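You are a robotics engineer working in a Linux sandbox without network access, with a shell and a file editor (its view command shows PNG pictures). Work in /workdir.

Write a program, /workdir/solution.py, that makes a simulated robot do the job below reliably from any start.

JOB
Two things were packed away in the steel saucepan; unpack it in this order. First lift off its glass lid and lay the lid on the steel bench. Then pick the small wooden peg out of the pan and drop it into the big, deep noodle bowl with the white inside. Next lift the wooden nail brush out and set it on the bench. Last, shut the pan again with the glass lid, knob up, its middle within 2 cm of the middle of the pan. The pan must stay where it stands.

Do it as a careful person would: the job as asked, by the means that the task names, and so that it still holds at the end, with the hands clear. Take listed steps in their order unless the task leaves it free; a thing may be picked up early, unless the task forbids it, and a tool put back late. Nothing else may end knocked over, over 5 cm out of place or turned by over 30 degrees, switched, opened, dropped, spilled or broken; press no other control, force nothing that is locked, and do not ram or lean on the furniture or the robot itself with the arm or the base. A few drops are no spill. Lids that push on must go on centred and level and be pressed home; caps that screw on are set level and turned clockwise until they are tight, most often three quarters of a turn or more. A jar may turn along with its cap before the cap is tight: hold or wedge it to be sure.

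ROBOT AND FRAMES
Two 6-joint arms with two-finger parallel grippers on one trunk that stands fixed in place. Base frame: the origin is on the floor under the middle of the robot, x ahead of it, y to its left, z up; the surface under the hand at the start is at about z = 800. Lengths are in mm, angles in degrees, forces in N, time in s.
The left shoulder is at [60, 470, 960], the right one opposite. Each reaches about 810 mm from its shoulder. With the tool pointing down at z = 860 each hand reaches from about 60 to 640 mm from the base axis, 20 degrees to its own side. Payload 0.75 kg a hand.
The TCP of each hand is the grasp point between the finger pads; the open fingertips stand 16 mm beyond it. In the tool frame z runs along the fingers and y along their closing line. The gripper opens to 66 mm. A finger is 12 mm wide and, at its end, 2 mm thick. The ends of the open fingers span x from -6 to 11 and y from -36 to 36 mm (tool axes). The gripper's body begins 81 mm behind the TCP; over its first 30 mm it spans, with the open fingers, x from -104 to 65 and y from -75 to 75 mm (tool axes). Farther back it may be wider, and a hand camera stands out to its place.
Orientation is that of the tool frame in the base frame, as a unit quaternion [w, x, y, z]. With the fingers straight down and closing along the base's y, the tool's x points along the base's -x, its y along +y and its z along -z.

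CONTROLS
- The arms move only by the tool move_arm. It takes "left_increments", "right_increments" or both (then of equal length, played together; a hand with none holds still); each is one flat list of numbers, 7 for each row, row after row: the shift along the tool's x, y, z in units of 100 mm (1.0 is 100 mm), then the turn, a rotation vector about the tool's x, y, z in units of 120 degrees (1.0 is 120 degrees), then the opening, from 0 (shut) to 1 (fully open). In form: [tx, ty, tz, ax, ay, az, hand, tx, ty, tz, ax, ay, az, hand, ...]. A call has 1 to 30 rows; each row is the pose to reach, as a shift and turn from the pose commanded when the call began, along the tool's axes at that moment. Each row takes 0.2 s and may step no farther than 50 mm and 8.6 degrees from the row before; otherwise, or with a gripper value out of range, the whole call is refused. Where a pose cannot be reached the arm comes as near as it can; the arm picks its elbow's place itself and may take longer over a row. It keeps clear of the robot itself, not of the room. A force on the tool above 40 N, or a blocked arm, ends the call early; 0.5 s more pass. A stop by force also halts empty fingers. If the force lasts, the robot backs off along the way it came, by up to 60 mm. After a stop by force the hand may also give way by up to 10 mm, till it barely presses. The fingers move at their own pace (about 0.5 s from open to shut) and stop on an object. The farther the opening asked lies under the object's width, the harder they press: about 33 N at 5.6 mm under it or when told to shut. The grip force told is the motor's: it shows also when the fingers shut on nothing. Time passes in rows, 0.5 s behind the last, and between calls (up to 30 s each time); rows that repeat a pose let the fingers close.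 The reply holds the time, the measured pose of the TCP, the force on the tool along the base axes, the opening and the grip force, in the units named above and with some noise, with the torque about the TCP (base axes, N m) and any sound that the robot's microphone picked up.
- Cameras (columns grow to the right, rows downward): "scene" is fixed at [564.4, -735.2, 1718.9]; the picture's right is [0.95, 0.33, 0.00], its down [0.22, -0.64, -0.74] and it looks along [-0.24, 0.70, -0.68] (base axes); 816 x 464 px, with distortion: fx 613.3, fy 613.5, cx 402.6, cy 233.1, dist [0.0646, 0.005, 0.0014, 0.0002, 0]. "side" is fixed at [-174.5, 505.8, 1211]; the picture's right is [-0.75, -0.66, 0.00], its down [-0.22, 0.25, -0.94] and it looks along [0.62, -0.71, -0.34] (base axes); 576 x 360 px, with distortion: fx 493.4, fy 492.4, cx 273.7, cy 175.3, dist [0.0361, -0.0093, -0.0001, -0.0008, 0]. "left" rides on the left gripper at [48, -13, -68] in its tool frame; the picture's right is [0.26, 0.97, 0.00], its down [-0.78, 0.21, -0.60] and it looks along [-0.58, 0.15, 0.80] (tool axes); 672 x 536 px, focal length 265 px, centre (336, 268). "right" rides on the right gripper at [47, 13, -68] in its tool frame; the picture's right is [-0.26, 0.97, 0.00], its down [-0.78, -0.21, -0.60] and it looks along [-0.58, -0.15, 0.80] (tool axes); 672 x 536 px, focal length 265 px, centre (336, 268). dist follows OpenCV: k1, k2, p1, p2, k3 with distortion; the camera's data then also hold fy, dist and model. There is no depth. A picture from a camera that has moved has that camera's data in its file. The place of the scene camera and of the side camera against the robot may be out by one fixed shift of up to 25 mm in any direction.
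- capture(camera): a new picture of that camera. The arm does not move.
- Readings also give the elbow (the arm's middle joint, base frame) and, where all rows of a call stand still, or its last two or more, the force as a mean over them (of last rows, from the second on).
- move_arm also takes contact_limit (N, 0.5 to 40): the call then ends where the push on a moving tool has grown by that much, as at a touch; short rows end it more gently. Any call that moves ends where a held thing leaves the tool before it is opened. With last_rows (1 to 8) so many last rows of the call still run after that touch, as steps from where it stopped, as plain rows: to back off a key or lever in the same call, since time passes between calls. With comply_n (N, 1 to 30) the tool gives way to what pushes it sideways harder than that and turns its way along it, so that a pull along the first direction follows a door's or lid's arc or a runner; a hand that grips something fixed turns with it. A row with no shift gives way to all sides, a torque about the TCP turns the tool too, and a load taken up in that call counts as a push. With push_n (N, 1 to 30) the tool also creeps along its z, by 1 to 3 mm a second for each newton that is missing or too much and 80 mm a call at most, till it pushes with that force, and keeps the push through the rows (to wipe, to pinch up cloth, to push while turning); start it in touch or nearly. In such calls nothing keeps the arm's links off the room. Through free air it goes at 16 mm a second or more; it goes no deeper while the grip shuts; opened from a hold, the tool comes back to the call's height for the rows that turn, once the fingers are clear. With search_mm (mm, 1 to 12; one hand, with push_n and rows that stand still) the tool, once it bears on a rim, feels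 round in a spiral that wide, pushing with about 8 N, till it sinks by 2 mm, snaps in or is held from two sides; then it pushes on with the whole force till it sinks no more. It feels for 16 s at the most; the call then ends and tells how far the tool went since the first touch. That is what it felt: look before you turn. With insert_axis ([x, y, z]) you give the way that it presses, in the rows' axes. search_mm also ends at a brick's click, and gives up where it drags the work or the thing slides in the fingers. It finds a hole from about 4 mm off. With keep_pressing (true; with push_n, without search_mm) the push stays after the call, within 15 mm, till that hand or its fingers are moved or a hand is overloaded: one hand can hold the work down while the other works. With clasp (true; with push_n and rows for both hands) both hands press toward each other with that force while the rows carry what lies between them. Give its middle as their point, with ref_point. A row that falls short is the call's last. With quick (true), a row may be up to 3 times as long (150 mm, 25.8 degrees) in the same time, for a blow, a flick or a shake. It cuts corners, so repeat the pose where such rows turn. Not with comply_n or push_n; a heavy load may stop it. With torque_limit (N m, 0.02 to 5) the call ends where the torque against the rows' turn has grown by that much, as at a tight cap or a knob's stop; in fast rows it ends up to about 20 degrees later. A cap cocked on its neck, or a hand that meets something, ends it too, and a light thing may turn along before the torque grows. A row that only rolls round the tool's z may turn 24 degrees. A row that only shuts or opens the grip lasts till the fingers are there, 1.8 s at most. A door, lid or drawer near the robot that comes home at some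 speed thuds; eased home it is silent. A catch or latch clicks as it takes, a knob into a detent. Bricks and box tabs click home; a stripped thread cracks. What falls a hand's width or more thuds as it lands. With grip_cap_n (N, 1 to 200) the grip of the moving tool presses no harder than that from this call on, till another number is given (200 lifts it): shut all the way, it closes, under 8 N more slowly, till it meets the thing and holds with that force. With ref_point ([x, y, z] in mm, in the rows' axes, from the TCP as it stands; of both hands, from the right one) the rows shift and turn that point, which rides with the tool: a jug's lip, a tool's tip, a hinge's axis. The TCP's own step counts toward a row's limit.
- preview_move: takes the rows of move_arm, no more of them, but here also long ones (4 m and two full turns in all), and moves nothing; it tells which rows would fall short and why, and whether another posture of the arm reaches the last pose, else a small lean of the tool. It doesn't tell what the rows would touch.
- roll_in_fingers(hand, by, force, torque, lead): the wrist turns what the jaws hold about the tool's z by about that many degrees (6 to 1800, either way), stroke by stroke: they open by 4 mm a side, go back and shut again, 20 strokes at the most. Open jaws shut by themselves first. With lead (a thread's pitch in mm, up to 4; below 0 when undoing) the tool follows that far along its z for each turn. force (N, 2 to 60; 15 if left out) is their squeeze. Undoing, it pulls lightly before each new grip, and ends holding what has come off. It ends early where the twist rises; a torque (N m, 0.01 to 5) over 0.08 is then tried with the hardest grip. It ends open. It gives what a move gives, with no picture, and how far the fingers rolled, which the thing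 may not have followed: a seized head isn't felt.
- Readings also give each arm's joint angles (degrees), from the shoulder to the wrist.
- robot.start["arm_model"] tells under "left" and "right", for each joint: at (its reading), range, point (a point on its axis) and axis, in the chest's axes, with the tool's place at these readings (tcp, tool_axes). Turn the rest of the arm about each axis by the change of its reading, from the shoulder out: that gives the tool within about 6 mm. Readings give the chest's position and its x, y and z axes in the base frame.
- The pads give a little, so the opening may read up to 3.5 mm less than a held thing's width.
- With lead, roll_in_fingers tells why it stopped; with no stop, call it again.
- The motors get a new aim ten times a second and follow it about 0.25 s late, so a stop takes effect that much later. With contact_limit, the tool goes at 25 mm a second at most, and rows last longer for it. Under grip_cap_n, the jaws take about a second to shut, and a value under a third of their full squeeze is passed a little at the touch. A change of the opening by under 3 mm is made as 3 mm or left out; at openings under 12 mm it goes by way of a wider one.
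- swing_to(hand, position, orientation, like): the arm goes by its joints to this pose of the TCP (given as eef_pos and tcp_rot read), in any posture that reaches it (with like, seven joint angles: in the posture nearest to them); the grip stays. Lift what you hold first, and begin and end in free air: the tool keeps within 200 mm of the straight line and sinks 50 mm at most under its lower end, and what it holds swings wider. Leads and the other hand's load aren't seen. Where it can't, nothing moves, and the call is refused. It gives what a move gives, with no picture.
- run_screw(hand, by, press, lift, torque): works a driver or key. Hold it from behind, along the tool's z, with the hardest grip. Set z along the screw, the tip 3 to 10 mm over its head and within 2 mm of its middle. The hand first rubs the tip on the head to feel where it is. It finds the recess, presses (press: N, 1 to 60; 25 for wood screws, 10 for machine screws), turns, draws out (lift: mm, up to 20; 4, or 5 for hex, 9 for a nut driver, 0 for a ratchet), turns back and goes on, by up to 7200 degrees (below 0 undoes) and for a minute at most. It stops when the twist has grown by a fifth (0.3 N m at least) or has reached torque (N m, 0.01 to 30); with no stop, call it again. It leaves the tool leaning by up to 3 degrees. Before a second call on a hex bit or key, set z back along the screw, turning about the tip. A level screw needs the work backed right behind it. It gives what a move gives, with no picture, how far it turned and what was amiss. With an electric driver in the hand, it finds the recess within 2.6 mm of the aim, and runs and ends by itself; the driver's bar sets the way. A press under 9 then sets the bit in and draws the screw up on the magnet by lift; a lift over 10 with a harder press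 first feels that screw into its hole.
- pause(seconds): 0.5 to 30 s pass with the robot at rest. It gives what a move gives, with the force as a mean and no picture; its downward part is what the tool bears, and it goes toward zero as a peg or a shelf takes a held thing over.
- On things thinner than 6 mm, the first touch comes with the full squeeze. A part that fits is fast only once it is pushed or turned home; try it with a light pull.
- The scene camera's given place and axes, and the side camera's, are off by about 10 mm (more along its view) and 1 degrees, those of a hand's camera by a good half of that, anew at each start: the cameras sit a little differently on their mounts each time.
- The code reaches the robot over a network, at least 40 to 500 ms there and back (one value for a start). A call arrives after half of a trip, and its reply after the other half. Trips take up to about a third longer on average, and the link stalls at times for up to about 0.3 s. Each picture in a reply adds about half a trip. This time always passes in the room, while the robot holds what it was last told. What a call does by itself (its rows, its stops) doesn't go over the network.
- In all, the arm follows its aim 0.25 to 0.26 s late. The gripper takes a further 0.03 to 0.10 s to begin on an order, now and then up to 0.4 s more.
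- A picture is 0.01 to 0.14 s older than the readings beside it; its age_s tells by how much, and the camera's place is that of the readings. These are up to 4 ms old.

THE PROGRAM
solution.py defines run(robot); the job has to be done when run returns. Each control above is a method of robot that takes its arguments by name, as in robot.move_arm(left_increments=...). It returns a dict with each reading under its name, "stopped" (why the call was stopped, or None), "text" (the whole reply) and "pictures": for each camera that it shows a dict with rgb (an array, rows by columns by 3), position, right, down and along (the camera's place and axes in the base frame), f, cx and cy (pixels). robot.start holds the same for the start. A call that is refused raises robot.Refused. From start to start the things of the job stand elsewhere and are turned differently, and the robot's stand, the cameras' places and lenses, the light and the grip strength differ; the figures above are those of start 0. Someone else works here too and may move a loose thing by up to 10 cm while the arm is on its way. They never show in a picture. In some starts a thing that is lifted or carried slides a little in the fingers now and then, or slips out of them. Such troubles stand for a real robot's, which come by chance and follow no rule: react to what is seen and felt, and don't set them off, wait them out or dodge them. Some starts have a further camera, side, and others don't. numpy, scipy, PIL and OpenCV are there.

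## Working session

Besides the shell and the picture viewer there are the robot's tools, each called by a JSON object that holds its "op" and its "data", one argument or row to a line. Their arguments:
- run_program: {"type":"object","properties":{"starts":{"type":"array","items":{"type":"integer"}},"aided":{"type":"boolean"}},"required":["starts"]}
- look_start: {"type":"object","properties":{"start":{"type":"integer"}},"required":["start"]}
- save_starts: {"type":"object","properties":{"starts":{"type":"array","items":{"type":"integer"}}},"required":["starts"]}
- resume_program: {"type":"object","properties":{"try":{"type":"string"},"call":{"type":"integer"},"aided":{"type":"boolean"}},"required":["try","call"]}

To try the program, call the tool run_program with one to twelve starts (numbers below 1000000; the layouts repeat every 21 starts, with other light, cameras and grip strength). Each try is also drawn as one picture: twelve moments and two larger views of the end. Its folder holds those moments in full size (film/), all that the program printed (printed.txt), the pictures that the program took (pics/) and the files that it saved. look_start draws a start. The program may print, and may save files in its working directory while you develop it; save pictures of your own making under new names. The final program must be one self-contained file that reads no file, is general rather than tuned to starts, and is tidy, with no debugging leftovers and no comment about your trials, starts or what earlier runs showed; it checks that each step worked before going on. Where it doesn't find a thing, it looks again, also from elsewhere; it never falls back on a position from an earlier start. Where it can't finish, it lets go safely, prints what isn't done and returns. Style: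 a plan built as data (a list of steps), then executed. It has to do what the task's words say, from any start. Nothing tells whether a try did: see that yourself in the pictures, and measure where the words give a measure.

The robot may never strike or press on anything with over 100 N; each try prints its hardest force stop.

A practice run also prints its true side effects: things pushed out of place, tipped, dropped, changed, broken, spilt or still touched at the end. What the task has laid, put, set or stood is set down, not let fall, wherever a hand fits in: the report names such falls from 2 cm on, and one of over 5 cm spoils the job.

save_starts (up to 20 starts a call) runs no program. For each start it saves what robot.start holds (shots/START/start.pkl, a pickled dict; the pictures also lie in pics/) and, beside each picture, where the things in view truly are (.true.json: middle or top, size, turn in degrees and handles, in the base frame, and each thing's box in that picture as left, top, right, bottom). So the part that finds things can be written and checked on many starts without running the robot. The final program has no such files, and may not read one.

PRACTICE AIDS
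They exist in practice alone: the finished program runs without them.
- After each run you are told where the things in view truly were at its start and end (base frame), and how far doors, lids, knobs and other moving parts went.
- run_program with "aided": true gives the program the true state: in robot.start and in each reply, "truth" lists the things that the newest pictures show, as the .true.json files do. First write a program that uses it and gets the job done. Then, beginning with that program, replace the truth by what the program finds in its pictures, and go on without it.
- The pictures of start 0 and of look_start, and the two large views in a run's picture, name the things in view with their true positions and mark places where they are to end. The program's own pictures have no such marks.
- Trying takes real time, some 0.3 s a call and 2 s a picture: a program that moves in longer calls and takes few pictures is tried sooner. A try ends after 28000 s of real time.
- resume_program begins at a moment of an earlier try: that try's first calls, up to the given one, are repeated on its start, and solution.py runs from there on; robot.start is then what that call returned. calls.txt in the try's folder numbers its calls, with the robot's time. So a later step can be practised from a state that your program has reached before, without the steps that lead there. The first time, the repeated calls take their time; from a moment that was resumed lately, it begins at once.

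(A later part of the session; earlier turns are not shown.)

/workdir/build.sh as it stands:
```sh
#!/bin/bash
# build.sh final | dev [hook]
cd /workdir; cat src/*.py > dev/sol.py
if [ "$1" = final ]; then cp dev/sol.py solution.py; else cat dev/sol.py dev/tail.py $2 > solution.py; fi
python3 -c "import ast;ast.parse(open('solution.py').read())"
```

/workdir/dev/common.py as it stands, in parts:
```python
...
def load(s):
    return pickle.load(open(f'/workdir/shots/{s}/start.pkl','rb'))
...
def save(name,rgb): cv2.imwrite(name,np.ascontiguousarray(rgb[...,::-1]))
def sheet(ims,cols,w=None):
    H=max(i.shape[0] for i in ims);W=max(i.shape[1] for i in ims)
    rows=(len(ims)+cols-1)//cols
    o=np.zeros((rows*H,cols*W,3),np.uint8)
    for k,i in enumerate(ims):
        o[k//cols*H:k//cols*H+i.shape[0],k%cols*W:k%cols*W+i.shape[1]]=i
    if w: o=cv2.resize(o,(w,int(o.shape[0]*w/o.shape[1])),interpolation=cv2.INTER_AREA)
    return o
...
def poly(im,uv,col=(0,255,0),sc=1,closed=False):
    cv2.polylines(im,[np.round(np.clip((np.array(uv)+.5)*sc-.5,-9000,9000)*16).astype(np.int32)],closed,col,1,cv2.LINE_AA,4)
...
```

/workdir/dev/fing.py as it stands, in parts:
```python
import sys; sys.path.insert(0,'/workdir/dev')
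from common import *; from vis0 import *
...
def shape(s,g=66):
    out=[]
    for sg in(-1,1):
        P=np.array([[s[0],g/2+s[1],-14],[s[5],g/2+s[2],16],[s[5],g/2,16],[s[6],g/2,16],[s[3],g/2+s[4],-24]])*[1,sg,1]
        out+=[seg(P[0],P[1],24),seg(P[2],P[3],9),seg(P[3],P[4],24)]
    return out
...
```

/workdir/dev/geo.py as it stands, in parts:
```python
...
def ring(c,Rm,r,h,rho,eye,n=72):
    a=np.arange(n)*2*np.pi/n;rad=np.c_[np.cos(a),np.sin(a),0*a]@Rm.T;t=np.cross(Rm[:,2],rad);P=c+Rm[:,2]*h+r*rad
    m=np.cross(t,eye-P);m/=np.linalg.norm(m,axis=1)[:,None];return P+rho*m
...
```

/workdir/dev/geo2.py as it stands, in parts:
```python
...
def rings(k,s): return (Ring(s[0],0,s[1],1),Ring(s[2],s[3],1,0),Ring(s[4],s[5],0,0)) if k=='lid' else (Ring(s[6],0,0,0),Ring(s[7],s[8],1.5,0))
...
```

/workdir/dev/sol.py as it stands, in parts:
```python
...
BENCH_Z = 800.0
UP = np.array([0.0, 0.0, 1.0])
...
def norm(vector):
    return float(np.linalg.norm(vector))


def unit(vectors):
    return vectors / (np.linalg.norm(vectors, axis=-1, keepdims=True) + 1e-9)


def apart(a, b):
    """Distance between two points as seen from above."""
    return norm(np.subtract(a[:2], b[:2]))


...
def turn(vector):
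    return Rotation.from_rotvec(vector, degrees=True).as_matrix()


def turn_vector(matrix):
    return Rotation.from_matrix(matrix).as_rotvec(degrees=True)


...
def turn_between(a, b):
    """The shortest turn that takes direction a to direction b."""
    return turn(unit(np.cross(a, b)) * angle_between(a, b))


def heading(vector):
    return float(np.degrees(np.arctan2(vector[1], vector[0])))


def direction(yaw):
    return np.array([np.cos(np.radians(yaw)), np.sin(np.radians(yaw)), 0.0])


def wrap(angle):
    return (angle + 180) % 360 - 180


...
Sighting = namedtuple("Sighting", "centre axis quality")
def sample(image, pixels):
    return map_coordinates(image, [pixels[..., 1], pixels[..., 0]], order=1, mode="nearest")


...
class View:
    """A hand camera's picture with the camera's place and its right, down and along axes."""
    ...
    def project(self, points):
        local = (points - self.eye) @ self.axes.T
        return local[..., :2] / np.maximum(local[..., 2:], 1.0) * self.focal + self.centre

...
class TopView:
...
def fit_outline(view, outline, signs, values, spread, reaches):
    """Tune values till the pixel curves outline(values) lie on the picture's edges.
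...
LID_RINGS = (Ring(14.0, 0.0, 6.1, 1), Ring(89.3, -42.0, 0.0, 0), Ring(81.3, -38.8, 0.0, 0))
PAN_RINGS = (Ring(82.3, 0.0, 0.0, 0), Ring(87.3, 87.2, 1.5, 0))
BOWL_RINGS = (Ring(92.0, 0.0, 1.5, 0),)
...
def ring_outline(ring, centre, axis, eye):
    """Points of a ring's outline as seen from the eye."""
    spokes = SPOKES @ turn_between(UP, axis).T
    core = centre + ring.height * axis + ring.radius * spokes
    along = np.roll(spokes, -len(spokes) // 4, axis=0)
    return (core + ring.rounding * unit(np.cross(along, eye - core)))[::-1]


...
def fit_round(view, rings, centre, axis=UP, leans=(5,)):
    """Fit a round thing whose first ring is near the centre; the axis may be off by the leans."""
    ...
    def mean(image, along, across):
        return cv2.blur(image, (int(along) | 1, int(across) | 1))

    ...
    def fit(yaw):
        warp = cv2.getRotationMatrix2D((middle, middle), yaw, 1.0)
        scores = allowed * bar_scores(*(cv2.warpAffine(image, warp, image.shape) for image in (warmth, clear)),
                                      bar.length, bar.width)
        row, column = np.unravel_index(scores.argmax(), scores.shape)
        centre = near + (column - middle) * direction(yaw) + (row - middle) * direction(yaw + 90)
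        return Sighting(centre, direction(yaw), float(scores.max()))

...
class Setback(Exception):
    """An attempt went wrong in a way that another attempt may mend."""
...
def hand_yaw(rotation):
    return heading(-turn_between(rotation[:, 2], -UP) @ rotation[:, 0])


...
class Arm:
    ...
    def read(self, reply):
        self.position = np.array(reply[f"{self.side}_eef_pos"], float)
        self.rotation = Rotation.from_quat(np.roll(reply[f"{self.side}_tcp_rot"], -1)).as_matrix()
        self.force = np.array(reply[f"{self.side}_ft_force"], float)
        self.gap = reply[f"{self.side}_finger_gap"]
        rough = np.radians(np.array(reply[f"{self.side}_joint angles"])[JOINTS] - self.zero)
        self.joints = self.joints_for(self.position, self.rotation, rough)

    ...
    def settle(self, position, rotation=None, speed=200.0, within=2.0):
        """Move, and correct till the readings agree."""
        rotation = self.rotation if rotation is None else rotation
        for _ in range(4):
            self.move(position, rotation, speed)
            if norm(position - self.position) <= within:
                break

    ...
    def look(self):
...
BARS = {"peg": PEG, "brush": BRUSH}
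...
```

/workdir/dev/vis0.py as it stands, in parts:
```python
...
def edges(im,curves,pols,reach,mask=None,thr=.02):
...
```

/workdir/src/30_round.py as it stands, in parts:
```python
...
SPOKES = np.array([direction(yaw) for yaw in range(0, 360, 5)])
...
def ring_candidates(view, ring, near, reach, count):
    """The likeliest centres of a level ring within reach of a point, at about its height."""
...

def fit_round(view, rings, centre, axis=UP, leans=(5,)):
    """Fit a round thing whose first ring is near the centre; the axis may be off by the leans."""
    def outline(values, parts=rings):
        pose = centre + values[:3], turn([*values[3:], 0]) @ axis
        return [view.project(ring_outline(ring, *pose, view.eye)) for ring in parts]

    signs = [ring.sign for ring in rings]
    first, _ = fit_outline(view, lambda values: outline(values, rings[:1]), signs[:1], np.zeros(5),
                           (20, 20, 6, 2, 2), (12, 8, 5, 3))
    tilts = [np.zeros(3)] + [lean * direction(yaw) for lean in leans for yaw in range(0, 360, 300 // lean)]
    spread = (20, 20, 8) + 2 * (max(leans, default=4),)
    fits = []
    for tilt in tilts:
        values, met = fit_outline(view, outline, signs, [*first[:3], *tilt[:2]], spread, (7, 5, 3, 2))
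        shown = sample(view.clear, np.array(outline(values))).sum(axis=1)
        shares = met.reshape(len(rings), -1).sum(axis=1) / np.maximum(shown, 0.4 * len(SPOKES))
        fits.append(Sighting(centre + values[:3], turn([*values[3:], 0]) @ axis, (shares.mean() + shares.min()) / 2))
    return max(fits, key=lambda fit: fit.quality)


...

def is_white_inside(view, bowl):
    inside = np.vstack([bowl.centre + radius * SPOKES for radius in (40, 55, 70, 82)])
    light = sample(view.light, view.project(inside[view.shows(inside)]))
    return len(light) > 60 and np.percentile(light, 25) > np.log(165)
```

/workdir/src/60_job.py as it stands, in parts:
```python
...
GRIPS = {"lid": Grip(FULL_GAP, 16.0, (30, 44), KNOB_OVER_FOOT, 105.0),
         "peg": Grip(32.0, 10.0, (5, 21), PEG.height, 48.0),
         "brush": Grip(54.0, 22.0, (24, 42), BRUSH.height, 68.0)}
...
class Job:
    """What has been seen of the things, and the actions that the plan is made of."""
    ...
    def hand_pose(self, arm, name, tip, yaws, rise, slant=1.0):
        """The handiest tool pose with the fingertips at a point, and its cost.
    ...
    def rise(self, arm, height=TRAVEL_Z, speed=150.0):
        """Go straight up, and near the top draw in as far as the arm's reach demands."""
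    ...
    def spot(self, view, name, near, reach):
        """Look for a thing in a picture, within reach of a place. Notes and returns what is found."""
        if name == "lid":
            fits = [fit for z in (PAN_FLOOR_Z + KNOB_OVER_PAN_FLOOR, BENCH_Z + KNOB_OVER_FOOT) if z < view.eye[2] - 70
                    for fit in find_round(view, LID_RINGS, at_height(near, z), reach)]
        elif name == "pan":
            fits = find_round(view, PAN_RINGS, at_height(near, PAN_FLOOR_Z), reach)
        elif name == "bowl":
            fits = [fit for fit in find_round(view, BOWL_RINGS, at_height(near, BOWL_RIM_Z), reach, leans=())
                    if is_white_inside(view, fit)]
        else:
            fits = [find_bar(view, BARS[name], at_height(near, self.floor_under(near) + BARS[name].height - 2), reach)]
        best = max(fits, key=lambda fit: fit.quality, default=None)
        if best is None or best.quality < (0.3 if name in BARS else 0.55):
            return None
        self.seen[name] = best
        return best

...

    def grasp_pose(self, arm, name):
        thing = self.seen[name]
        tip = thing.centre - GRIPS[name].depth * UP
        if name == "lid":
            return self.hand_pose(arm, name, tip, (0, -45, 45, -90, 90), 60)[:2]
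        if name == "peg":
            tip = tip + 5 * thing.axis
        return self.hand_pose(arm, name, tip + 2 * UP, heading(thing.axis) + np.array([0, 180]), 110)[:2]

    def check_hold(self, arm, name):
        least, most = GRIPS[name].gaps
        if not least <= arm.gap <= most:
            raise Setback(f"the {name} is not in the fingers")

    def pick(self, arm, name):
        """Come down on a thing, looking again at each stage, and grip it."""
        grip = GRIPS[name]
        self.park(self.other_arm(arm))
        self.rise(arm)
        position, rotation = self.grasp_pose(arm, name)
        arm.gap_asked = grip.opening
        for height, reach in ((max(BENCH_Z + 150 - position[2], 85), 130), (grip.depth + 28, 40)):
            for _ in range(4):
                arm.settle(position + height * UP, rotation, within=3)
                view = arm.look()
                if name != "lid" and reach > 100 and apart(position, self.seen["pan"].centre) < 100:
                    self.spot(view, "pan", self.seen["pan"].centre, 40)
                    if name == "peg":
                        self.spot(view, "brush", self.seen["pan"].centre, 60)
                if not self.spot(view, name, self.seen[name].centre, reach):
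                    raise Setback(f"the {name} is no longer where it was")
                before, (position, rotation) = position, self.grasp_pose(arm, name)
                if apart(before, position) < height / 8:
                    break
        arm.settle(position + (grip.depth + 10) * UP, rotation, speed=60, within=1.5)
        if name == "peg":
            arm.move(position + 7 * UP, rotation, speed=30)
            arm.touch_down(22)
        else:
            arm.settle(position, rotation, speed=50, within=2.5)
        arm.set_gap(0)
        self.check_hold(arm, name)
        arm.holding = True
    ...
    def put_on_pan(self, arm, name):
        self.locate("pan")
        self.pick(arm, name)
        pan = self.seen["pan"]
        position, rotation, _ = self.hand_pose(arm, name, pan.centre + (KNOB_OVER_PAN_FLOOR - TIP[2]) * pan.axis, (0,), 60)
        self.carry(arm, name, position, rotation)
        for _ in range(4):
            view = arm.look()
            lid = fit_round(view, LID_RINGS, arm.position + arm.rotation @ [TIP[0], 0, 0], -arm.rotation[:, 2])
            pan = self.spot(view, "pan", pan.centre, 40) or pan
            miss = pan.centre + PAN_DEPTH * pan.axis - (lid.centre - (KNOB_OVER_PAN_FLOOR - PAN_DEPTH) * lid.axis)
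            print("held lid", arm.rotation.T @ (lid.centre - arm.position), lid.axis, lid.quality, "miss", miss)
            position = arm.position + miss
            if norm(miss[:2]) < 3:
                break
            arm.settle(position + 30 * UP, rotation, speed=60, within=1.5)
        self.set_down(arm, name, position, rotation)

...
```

View /workdir/runs/007_start0/film.png

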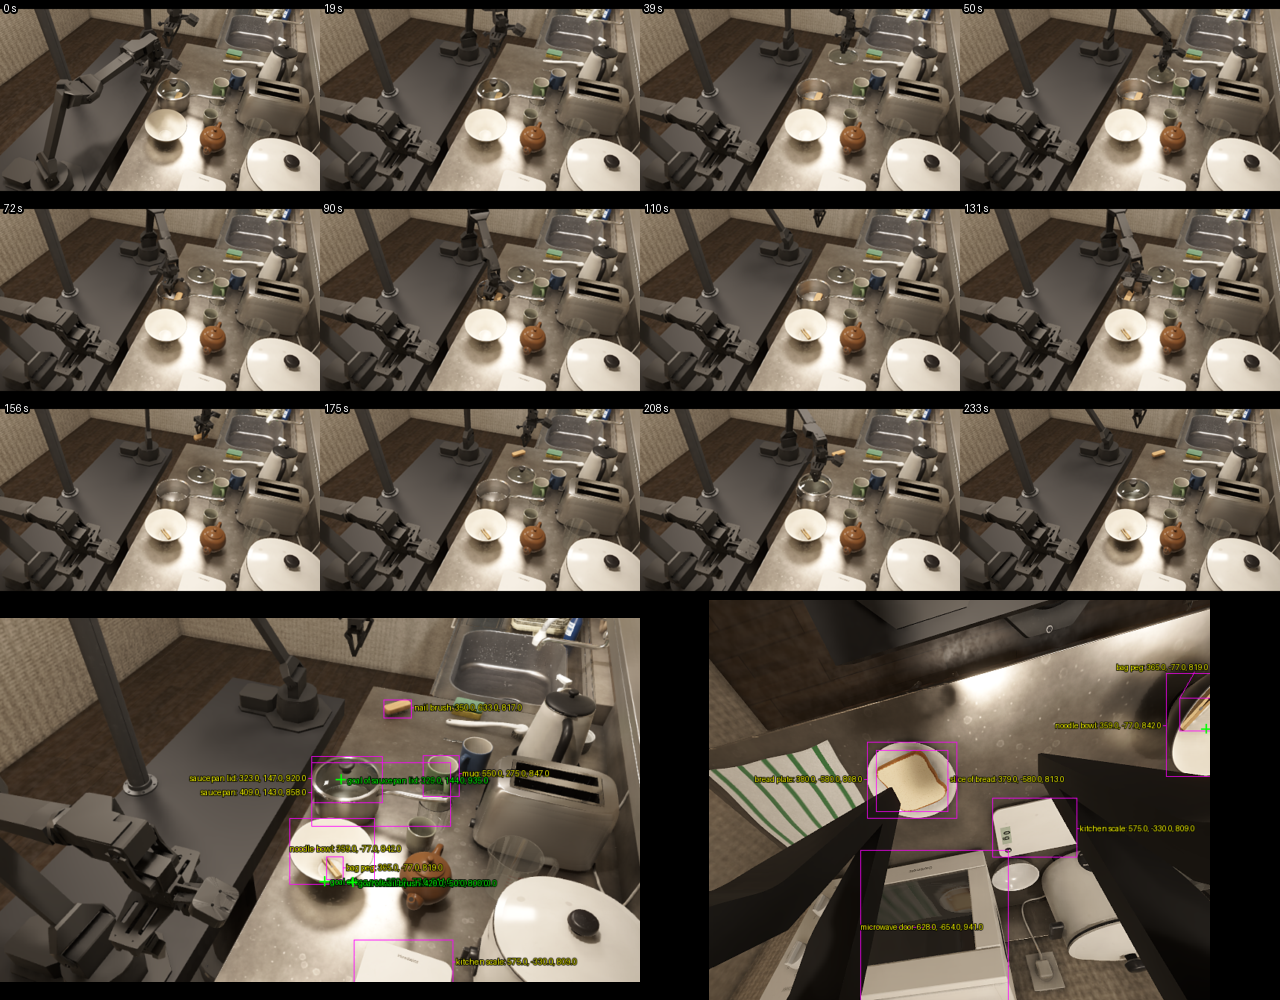

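```bash
cd /workdir && cat > dev/dv.py <<'E'
import sys;sys.path.insert(0,'/workdir/dev')
from common import *
import sol
from sol import *
np.set_printoptions(precision=2, suppress=True, linewidth=200)
def rd(r): return sorted(glob.glob('/workdir/runs/%03d_*'%r))[0]
def dev(r): return pickle.load(open(rd(r)+'/dev.pkl','rb'))
def mk(d):
    rgb=cv2.imdecode(d['png'],1);v=View(dict(rgb=rgb,f=d.get('f',265),cx=336,cy=268),d['eye'],d['axes'])
    v.clear=np.unpackbits(d['clear'])[:rgb.shape[0]*rgb.shape[1]].reshape(rgb.shape[:2]).astype(np.float32);v.raw=rgb;v.d=d
    return v
def draw(v,im,name,s,col=(0,255,0)):
    if s is None: return
    c,a=s[0],s[1]
    if name in('lid','pan','bowl'):
        for r in dict(lid=LID_RINGS,pan=PAN_RINGS,bowl=BOWL_RINGS)[name]:
            for p in v.project(ring_outline(r,c,a,v.eye)): cv2.circle(im,tuple(np.clip(p,-999,9999).round().astype(int)),1,col,-1)
    else:
        b=BARS[name];n=np.cross(UP,a)
        poly(im,v.project(np.array([c+i*b.length/2*a+j*b.width/2*n for i,j in((1,1),(1,-1),(-1,-1),(-1,1))])),col,closed=True)
def lab(im,t): cv2.putText(im,str(t),(4,20),0,.65,(255,255,0),2);return im
E
python3 - <<'E'
import sys;sys.path.insert(0,'/workdir/dev')
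from dv import *
print(set((round(load(s)['pictures']['left']['f'],1),load(s)['pictures']['left']['rgb'].shape) for s in range(12)))
D=dev(7);ims=[]
for n in (22,23,24,25):
    v=mk(D['views'][n]);im=v.raw.copy();d=v.d
    if n>22:
        l=fit_round(v,LID_RINGS,d['pos']+d['rot']@[2.5,0,0],-d['rot'][:,2]);draw(v,im,'lid',l)
    ims.append(lab(im,n))
save('v/a.png',sheet(ims,2))
E
```

```text
{(264.9, (536, 672, 3))}
```

View /workdir/v/a.png

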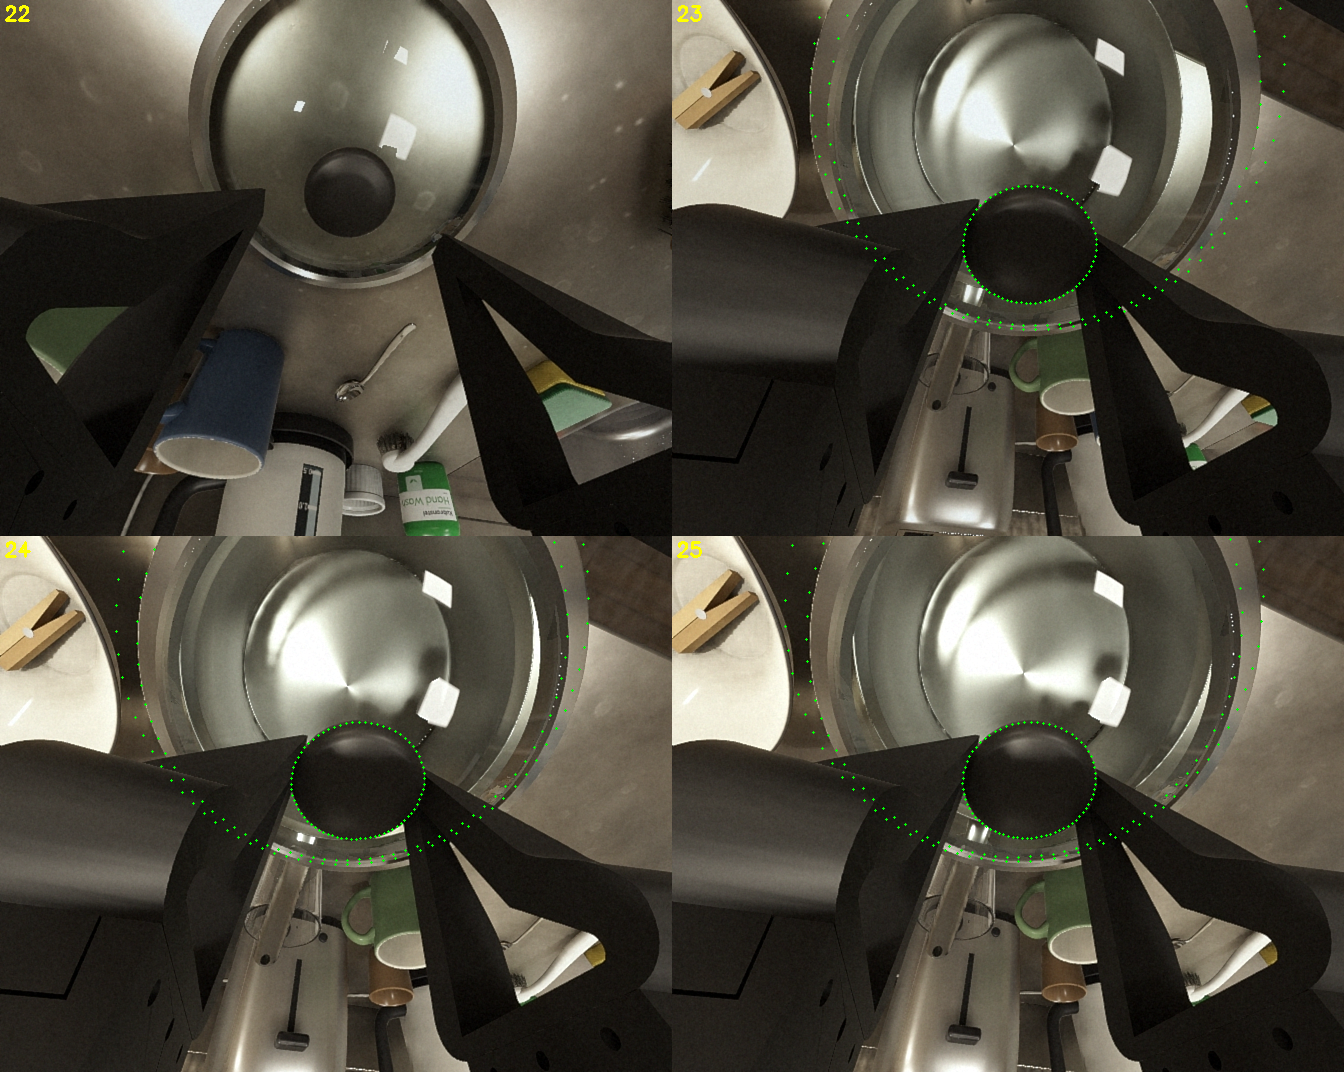

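```bash
cd /workdir && python3 - <<'E'
import sys;sys.path.insert(0,'/workdir/dev')
from dv import *
D=dev(7);ims=[]
for n in (23,24,25,26):
    v=mk(D['views'][n]);im=v.raw.copy();d=v.d
    centre=d['pos']+d['rot']@[2.5,0,0];axis=-d['rot'][:,2];rings=LID_RINGS
    def outline(values, parts=rings):
        pose = centre + values[:3], turn([*values[3:], 0]) @ axis
        return [v.project(ring_outline(ring, *pose, v.eye)) for ring in parts]
    res=[]
    for a,b,z in product((-4,0,4),(-12,-8,-4,0,4,8,12),(-4,0,3)):
        val,met=fit_outline(v,outline,[1,0,0],[0,0,z,a,b],(20,20,8,8,8),(12,7,5,3,2))
        shown = sample(v.clear, np.array(outline(val))).sum(axis=1)
        res.append((met.sum(),val,met.reshape(3,-1).sum(1),shown))
    res.sort(key=lambda r:-r[0])
    for r in res[:12:4]: print(n,*r)
    t=d['T']['saucepan lid'];print(t['centre'],t['handles'],t.get('tilt'),centre)
    val=res[0][1];draw(v,im,'lid',(centre+val[:3],turn([*val[3:],0])@axis))
    ims.append(lab(im,n))
save('v/a.png',sheet(ims[:2],2))
E
```

```text
23 109 [-0.58 -0.5   0.97  1.56 -0.7 ] [47 29 33] [47. 35. 36.]
23 84 [-1.   -0.41  1.94 -2.02  1.69] [41 18 25] [47. 33. 36.]
23 82 [-1.12 -0.84  2.12  3.41  2.09] [45 13 24] [46.22 34.87 36.84]
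[324.0, 148.0, 958.0] [[323.0, 147.0, 981.0]] 1 [325.1  146.9  980.53]
24 109 [-0.31 -0.32  1.13  1.63 -0.8 ] [46 30 33] [47. 35. 36.]
24 80 [-0.75 -0.43  2.06 -1.8   1.33] [43 12 25] [46.9 33.  36. ]
24 77 [-0.32 -0.15  0.99 -4.35 -2.94] [44 13 20] [47.67 35.   37.  ]
[327.0, 145.0, 946.0] [[328.0, 144.0, 969.0]] 1 [329.3  143.91 967.91]
25 113 [-0.63 -0.57  0.99  1.72 -0.77] [47 31 35] [47. 35. 36.]
25 87 [-0.6  -0.59  0.87  1.43  0.7 ] [47 23 17] [46.86 34.   35.63]
25 82 [-1.   -0.6   1.84 -1.86  1.18] [45 10 27] [47.04 33.   36.  ]
[337.0, 146.0, 948.0] [[337.0, 146.0, 971.0]] 1 [338.6  145.39 970.3 ]
26 115 [-0.22 -0.42  1.08  1.7  -0.74] [47 33 35] [47. 35. 36.]
26 84 [-0.52 -0.31  1.78 -2.09  0.51] [43 13 28] [47.21 33.   36.  ]
26 78 [ 0.13  0.18  0.38 -4.07 -2.99] [38 21 19] [47.95 34.54 37.  ]
[333.0, 154.0, 951.0] [[333.0, 153.0, 974.0]] 1 [334.5  153.19 973.3 ]
```

View /workdir/v/a.png

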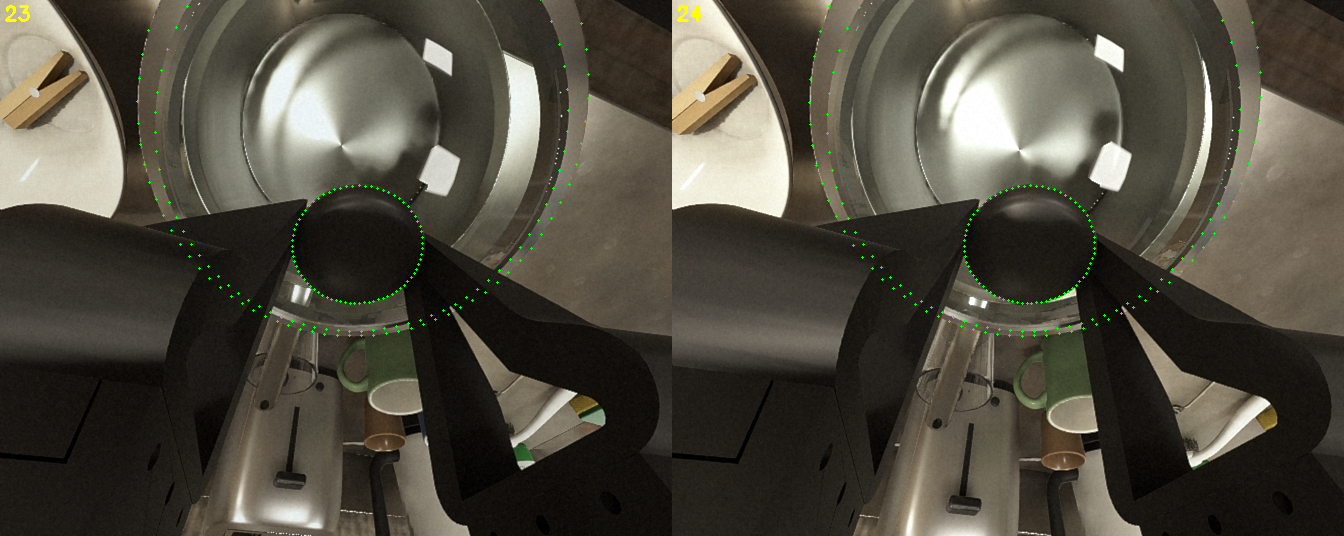

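```bash
cd /workdir && python3 - <<'E'
p='src/30_round.py';s=open(p).read()
a=s.index('def fit_round');b=s.index('def is_white_inside')
s=s[:a]+'''def likely_poses(view, rings, centre, axis, lean):
    """Shifts along the line of sight and tilts at which the rings lie on most edges."""
    shifts = np.outer(np.linspace(-0.06, 0.06, 9), centre - view.eye)
    angles = np.arange(-round(lean / 1.25), round(lean / 1.25) + 1) * 1.25
    tilts = np.array(list(product(angles, angles, [0])))
    shape = np.array([ring.radius * SPOKES[::2] + ring.height * UP for ring in rings]) @ turn_between(UP, axis).T
    curves = view.project(centre + shifts[:, None, None, None] + shape @ turn(tilts)[:, None].swapaxes(-1, -2))
    across = 1.5 * unit(np.roll(curves, 1, axis=-2) - np.roll(curves, -1, axis=-2))[..., ::-1] * [1, -1]
    steps = abs(sample(view.light, curves + across) - sample(view.light, curves - across))
    support = (np.minimum(steps, 0.15) * sample(view.clear, curves)).sum(axis=(2, 3))
    grid = support.reshape(len(shifts), len(angles), len(angles))
    peaks = np.argsort(-grid * (grid == maximum_filter(grid, 3)), axis=None)[:5]
    return [(shifts[shift], tilts[tilt]) for shift, tilt in zip(*np.unravel_index(peaks, support.shape))]


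def fit_round(view, rings, centre, axis=UP, lean=10):
    """Fit a round thing whose first ring is near the centre; its axis may be off by the lean."""
    def outline(values, parts=rings):
        pose = centre + values[:3], turn([*values[3:], 0]) @ axis
        return [view.project(ring_outline(ring, *pose, view.eye)) for ring in parts]

    signs = [ring.sign for ring in rings]
    first, _ = fit_outline(view, lambda values: outline(values, rings[:1]), signs[:1], np.zeros(5),
                           (20, 20, 6, 2, 2), (12, 8, 5, 3))
    poses = likely_poses(view, rings[1:], centre + first[:3], axis, lean) if rings[1:] else []
    fits = []
    for shift, tilt in poses + [np.zeros((2, 3))]:
        values, met = fit_outline(view, outline, signs, [*(first[:3] + shift), *tilt[:2]],
                                  (20, 20, 8, lean, lean), (5, 3, 2))
        shown = sample(view.clear, np.array(outline(values))).sum(axis=1)
        shares = met.reshape(len(rings), -1).sum(axis=1) / np.maximum(shown, 0.4 * len(SPOKES))
        fits.append(Sighting(centre + values[:3], turn([*values[3:], 0]) @ axis, (shares.mean() + shares.min()) / 2))
    return max(fits, key=lambda fit: fit.quality)


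def find_round(view, rings, near, reach, lean=10):
    """Fits of a round thing whose first ring is within reach of a point, at about its height."""
    return [fit_round(view, rings, centre, UP, lean) for centre in ring_candidates(view, rings[0], near, reach, 3)]


'''+s[b:]
open(p,'w').write(s)
p='src/60_job.py';s=open(p).read()
s=s.replace("reach, leans=())","reach, lean=4)")
a=s.index('    def grasp_pose');b=s.index('    def check_hold')
s=s[:a]+'''    def grasp_pose(self, arm, name, swing=180):
        """The tool pose to grip a thing in, turned by at most swing from how the hand is now."""
        thing, now = self.seen[name], hand_yaw(arm.rotation)
        tip = thing.centre - GRIPS[name].depth * UP
        if name == "lid":
            return self.hand_pose(arm, name, tip, (0,), 60)[:2]
        if name == "peg":
            tip = tip + 5 * thing.axis
        yaws = [yaw for yaw in heading(thing.axis) + np.array([0, 180]) if abs(wrap(yaw - now)) <= swing]
        return self.hand_pose(arm, name, tip + 2 * UP, yaws, 110)[:2]

'''+s[b:]
a=s.index('        for height, reach in ((max');b=s.index('        arm.settle(position + (grip.depth + 10)')
s=s[:a]+'''        heights, stage = (max(BENCH_Z + 150 - position[2], 85), grip.depth + 28), 0
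        for _ in range(10):
            arm.settle(position + heights[stage] * UP, rotation, within=3)
            view, pan = arm.look(), self.seen["pan"].centre
            if name in BARS and stage == 0 and apart(position, pan) < 100:
                self.spot(view, "pan", pan, 40)
                if name == "peg":
                    self.spot(view, "brush", pan, 60)
            if not self.spot(view, name, self.seen[name].centre, 130):
                raise Setback(f"the {name} is no longer where it was")
            before, (position, rotation) = position, self.grasp_pose(arm, name, swing=90)
            if apart(before, position) > 15 or norm(turn_vector(rotation @ arm.rotation.T)) > 25:
                self.rise(arm, position[2] + heights[0])
                (position, rotation), stage = self.grasp_pose(arm, name), 0
            elif stage == 0:
                stage = 1
            elif apart(before, position) < 7:
                break
        else:
            raise Setback(f"the {name} is not seen in one steady place")
'''+s[b:]
s=s.replace('''            pan = self.spot(view, "pan", pan.centre, 40) or pan
            miss = pan.centre + PAN''','''            floor = fit_round(view, PAN_RINGS[:1], pan.centre, pan.axis, lean=1)
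            print("floor", floor)
            miss = floor.centre + PAN''')
open(p,'w').write(s)
E
./build.sh dev; python3 - <<'E'
import sys,time;sys.path.insert(0,'/workdir/dev')
from dv import *
D=dev(7)
for n in (23,24,25,26):
    v=mk(D['views'][n]);d=v.d;t=time.time()
    print(fit_round(v,LID_RINGS,d['pos']+d['rot']@[2.5,0,0],-d['rot'][:,2]),time.time()-t)
class R: start=load(0)
J=Job(R)
for n,name,near,reach,r,seen in D['spots']:
    J.seen={a:Sighting(*b) for a,b in seen.items()};t=time.time()
    if name in BARS: continue
    s=J.spot(mk(D['views'][n]),name,near,reach);print(n,name,s.centre-r[0],s.axis-r[1],'%.2f %.2f  %.1fs'%(r[2],s.quality,time.time()-t))
E
```

```text
Sighting(centre=array([324.52, 146.39, 981.5 ]), axis=array([-0.04, -0.04,  1.  ]), quality=np.float64(0.8718253968253968)) 0.23839044570922852
Sighting(centre=array([329.65, 144.03, 966.18]), axis=array([ 0.  , -0.01,  1.  ]), quality=np.float64(0.5432824239251026)) 0.2485969066619873
Sighting(centre=array([338.  , 144.83, 971.23]), axis=array([-0.01, -0.02,  1.  ]), quality=np.float64(0.6587301587301587)) 0.2378528118133545
Sighting(centre=array([334.28, 152.78, 974.36]), axis=array([-0.01, -0.03,  1.  ]), quality=np.float64(0.7673280423280423)) 0.2184004783630371
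0 lid [ 0.04  0.   -0.06] [-0. -0. -0.] 0.91 0.91  1.1s
1 bowl [ 0.05 -0.01 -0.05] [ 0.  0. -0.] 1.00 1.00  0.1s
2 lid [ 0.03  0.01 -0.05] [-0. -0. -0.] 0.90 0.90  0.9s
4 lid [ 0.02 -0.02 -0.05] [-0. -0. -0.] 0.91 0.91  1.0s
5 lid [ 0.02 -0.01 -0.04] [-0.  0. -0.] 1.00 1.00  0.7s
6 lid [ 0.05  0.01 -0.08] [-0. -0. -0.] 0.94 0.95  0.9s
8 pan [-0.03 -0.   -0.03] [-0. -0. -0.] 0.93 0.93  0.3s
10 bowl [ 0.04 -0.08 -0.  ] [ 0. -0.  0.] 0.95 0.95  0.3s
14 pan [0.21 0.94 0.54] [-0.02 -0.01 -0.  ] 0.98 0.88  0.3s
19 lid [ 0.05  0.01 -0.07] [-0. -0. -0.] 0.95 0.95  0.9s
20 pan [-0.11 -0.01  0.13] [-0.01 -0.   -0.  ] 0.92 0.95  0.3s
21 lid [ 0.03  0.01 -0.05] [-0. -0. -0.] 0.92 0.92  1.0s
22 lid [ 0.03  0.01 -0.04] [ 0. -0. -0.] 0.90 0.90  0.4s
23 pan [-0.05 -0.27  1.03] [-0.02 -0.02 -0.  ] 0.79 0.77  0.3s
24 pan [-0.56  0.52  1.07] [-0.05  0.03 -0.  ] 0.78 0.75  0.3s
25 pan [-0.02 -0.73  2.02] [-0.03 -0.05 -0.  ] 0.65 0.65  0.4s
26 pan [ 0.21 -0.17  0.97] [-0.01 -0.02 -0.  ] 0.73 0.71  0.3s
27 lid [ 0.04  0.01 -0.05] [-0. -0. -0.] 0.92 0.92  0.7s
```

```bash
cd /workdir && python3 - <<'E'
import sys,time;sys.path.insert(0,'/workdir/dev')
from dv import *
D=dev(7)
f0=sol.fit_outline
def f(*a):
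    r=f0(*a);print('   ',np.array(a[3]),'->',r[0],r[1].reshape(-1,72).sum(1));return r
sol.fit_outline=f
for n in (24,25):
    v=mk(D['views'][n]);d=v.d;t=time.time()
    print(fit_round(v,LID_RINGS,d['pos']+d['rot']@[2.5,0,0],-d['rot'][:,2]),time.time()-t)
v=mk(D['views'][14]);print(fit_round(v,PAN_RINGS,np.array([331.9,145,810])))
E
```

```text
    [0. 0. 0. 0. 0.] -> [-0.41 -0.33  1.31  0.92 -0.61] [46]
    [ 1.47  0.43 -1.83  0.    1.25] -> [ 0.35  0.12 -1.72  0.35 -0.1 ] [23 22 26]
    [ 2.09  0.69 -2.88 -6.25  0.  ] -> [ 2.54  0.46 -2.4  -6.39  0.14] [15 22 19]
    [ 0.21 -0.07  0.26 -8.75  7.5 ] -> [-0.85 -1.2   0.42 -7.88  6.87] [29  9 20]
    [ 1.47  0.43 -1.83 -3.75 -1.25] -> [ 0.2  -0.35 -0.66 -3.76 -1.86] [33 17 17]
    [-1.67 -0.84  3.41 -1.25  0.  ] -> [-0.95 -0.72  2.64 -1.35  0.66] [38 12 21]
    [-0.41 -0.33  1.31  0.    0.  ] -> [-0.51 -0.3   1.57  0.05  0.02] [44  8 17]
Sighting(centre=array([329.65, 144.03, 966.18]), axis=array([ 0.  , -0.01,  1.  ]), quality=np.float64(0.5432824239251026)) 0.25019288063049316
    [0. 0. 0. 0. 0.] -> [-0.76 -0.58  1.24  0.88 -0.47] [47]
    [ 0.49 -0.08 -0.85  1.25  1.25] -> [-0.6  -0.57  0.93  1.71 -0.7 ] [47 20 24]
    [ 1.74  0.41 -2.95  0.    1.25] -> [ 1.7  -1.1  -2.31  0.88  0.85] [15 19 28]
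    [-1.39 -0.83  2.28 -1.25  1.25] -> [-1.21 -0.8   2.29 -1.45  1.3 ] [43 12 30]
    [-0.14 -0.33  0.19 -2.5   2.5 ] -> [-0.88 -0.67  1.41 -1.96  1.65] [35 14 21]
    [ 1.74  0.41 -2.95  2.5   1.25] -> [ 0.42 -0.36 -2.44  2.88  0.57] [16 16 26]
    [-0.76 -0.58  1.24  0.    0.  ] -> [-0.89 -0.56  1.56 -0.17  0.32] [47 10 17]
Sighting(centre=array([338.  , 144.83, 971.23]), axis=array([-0.01, -0.02,  1.  ]), quality=np.float64(0.6587301587301587)) 0.27597951889038086
    [0. 0. 0. 0. 0.] -> [ 2.32  1.75  1.18 -1.01 -0.75] [42]
    [ 2.83  0.36 -4.89  8.75  7.5 ] -> [ 2.15  0.87 -6.91  7.55  5.56] [22 24]
    [  3.33  -1.04 -10.95  -1.25  -8.75] -> [  2.97  -0.63 -11.14  -1.05  -9.89] [27 30]
    [ 3.08 -0.34 -7.92  5.    8.75] -> [ 1.64  0.82 -8.36  4.37  5.49] [24 25]
    [ 2.07  2.45  4.21  3.75 -7.5 ] -> [ 0.65  0.64  1.25  2.41 -4.63] [42 21]
    [  2.32   1.75   1.18  -3.75 -10.  ] -> [ 1.09  0.92  0.59  0.03 -7.28] [32 29]
    [2.32 1.75 1.18 0.   0.  ] -> [ 0.63  0.22  0.37  0.1  -3.33] [43 21]
Sighting(centre=array([332.53, 145.22, 810.37]), axis=array([-0.06, -0.  ,  1.  ]), quality=np.float64(0.781992337164751))
```

```bash
cd /workdir && python3 - <<'E'
p='src/30_round.py';s=open(p).read()
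a=s.index('def likely_poses');b=s.index('def fit_round')
s=s[:a]+s[b:]
a=s.index('    poses = likely_poses');b=s.index('        shown = sample')
s=s[:a]+'''    tilts = [np.zeros(3)] + [tilt * direction(yaw) for tilt in range(5, lean + 1, 5) for yaw in range(0, 360, 300 // tilt)]
    reach = max(7, round(6 * view.focal / (norm(centre - view.eye) + 30)))
    fits = []
    for tilt in tilts:
        values, met = fit_outline(view, outline, signs, [*first[:3], *tilt[:2]], (20, 20, 8, lean, lean),
                                  (reach, 7, 5, 3, 2))
'''+s[b:]
s=s.replace('lean=10','lean=5')
open(p,'w').write(s)
E
./build.sh dev; python3 - <<'E'
import sys,time;sys.path.insert(0,'/workdir/dev')
from dv import *
D=dev(7)
for n in (23,24,25,26):
    v=mk(D['views'][n]);d=v.d;t=time.time()
    print(fit_round(v,LID_RINGS,d['pos']+d['rot']@[2.5,0,0],-d['rot'][:,2]),time.time()-t)
E
```

```text
Sighting(centre=array([324.52, 146.39, 981.5 ]), axis=array([-0.04, -0.04,  1.  ]), quality=np.float64(0.8718253968253968)) 0.1989748477935791
Sighting(centre=array([328.99, 143.59, 969.03]), axis=array([-0.01, -0.03,  1.  ]), quality=np.float64(0.8873269165822357)) 0.18355512619018555
Sighting(centre=array([337.96, 144.82, 971.28]), axis=array([-0.02, -0.02,  1.  ]), quality=np.float64(0.9145502645502646)) 0.17573332786560059
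Sighting(centre=array([334.28, 152.78, 974.38]), axis=array([-0.01, -0.03,  1.  ]), quality=np.float64(0.9572751322751323)) 0.1468353271484375
```

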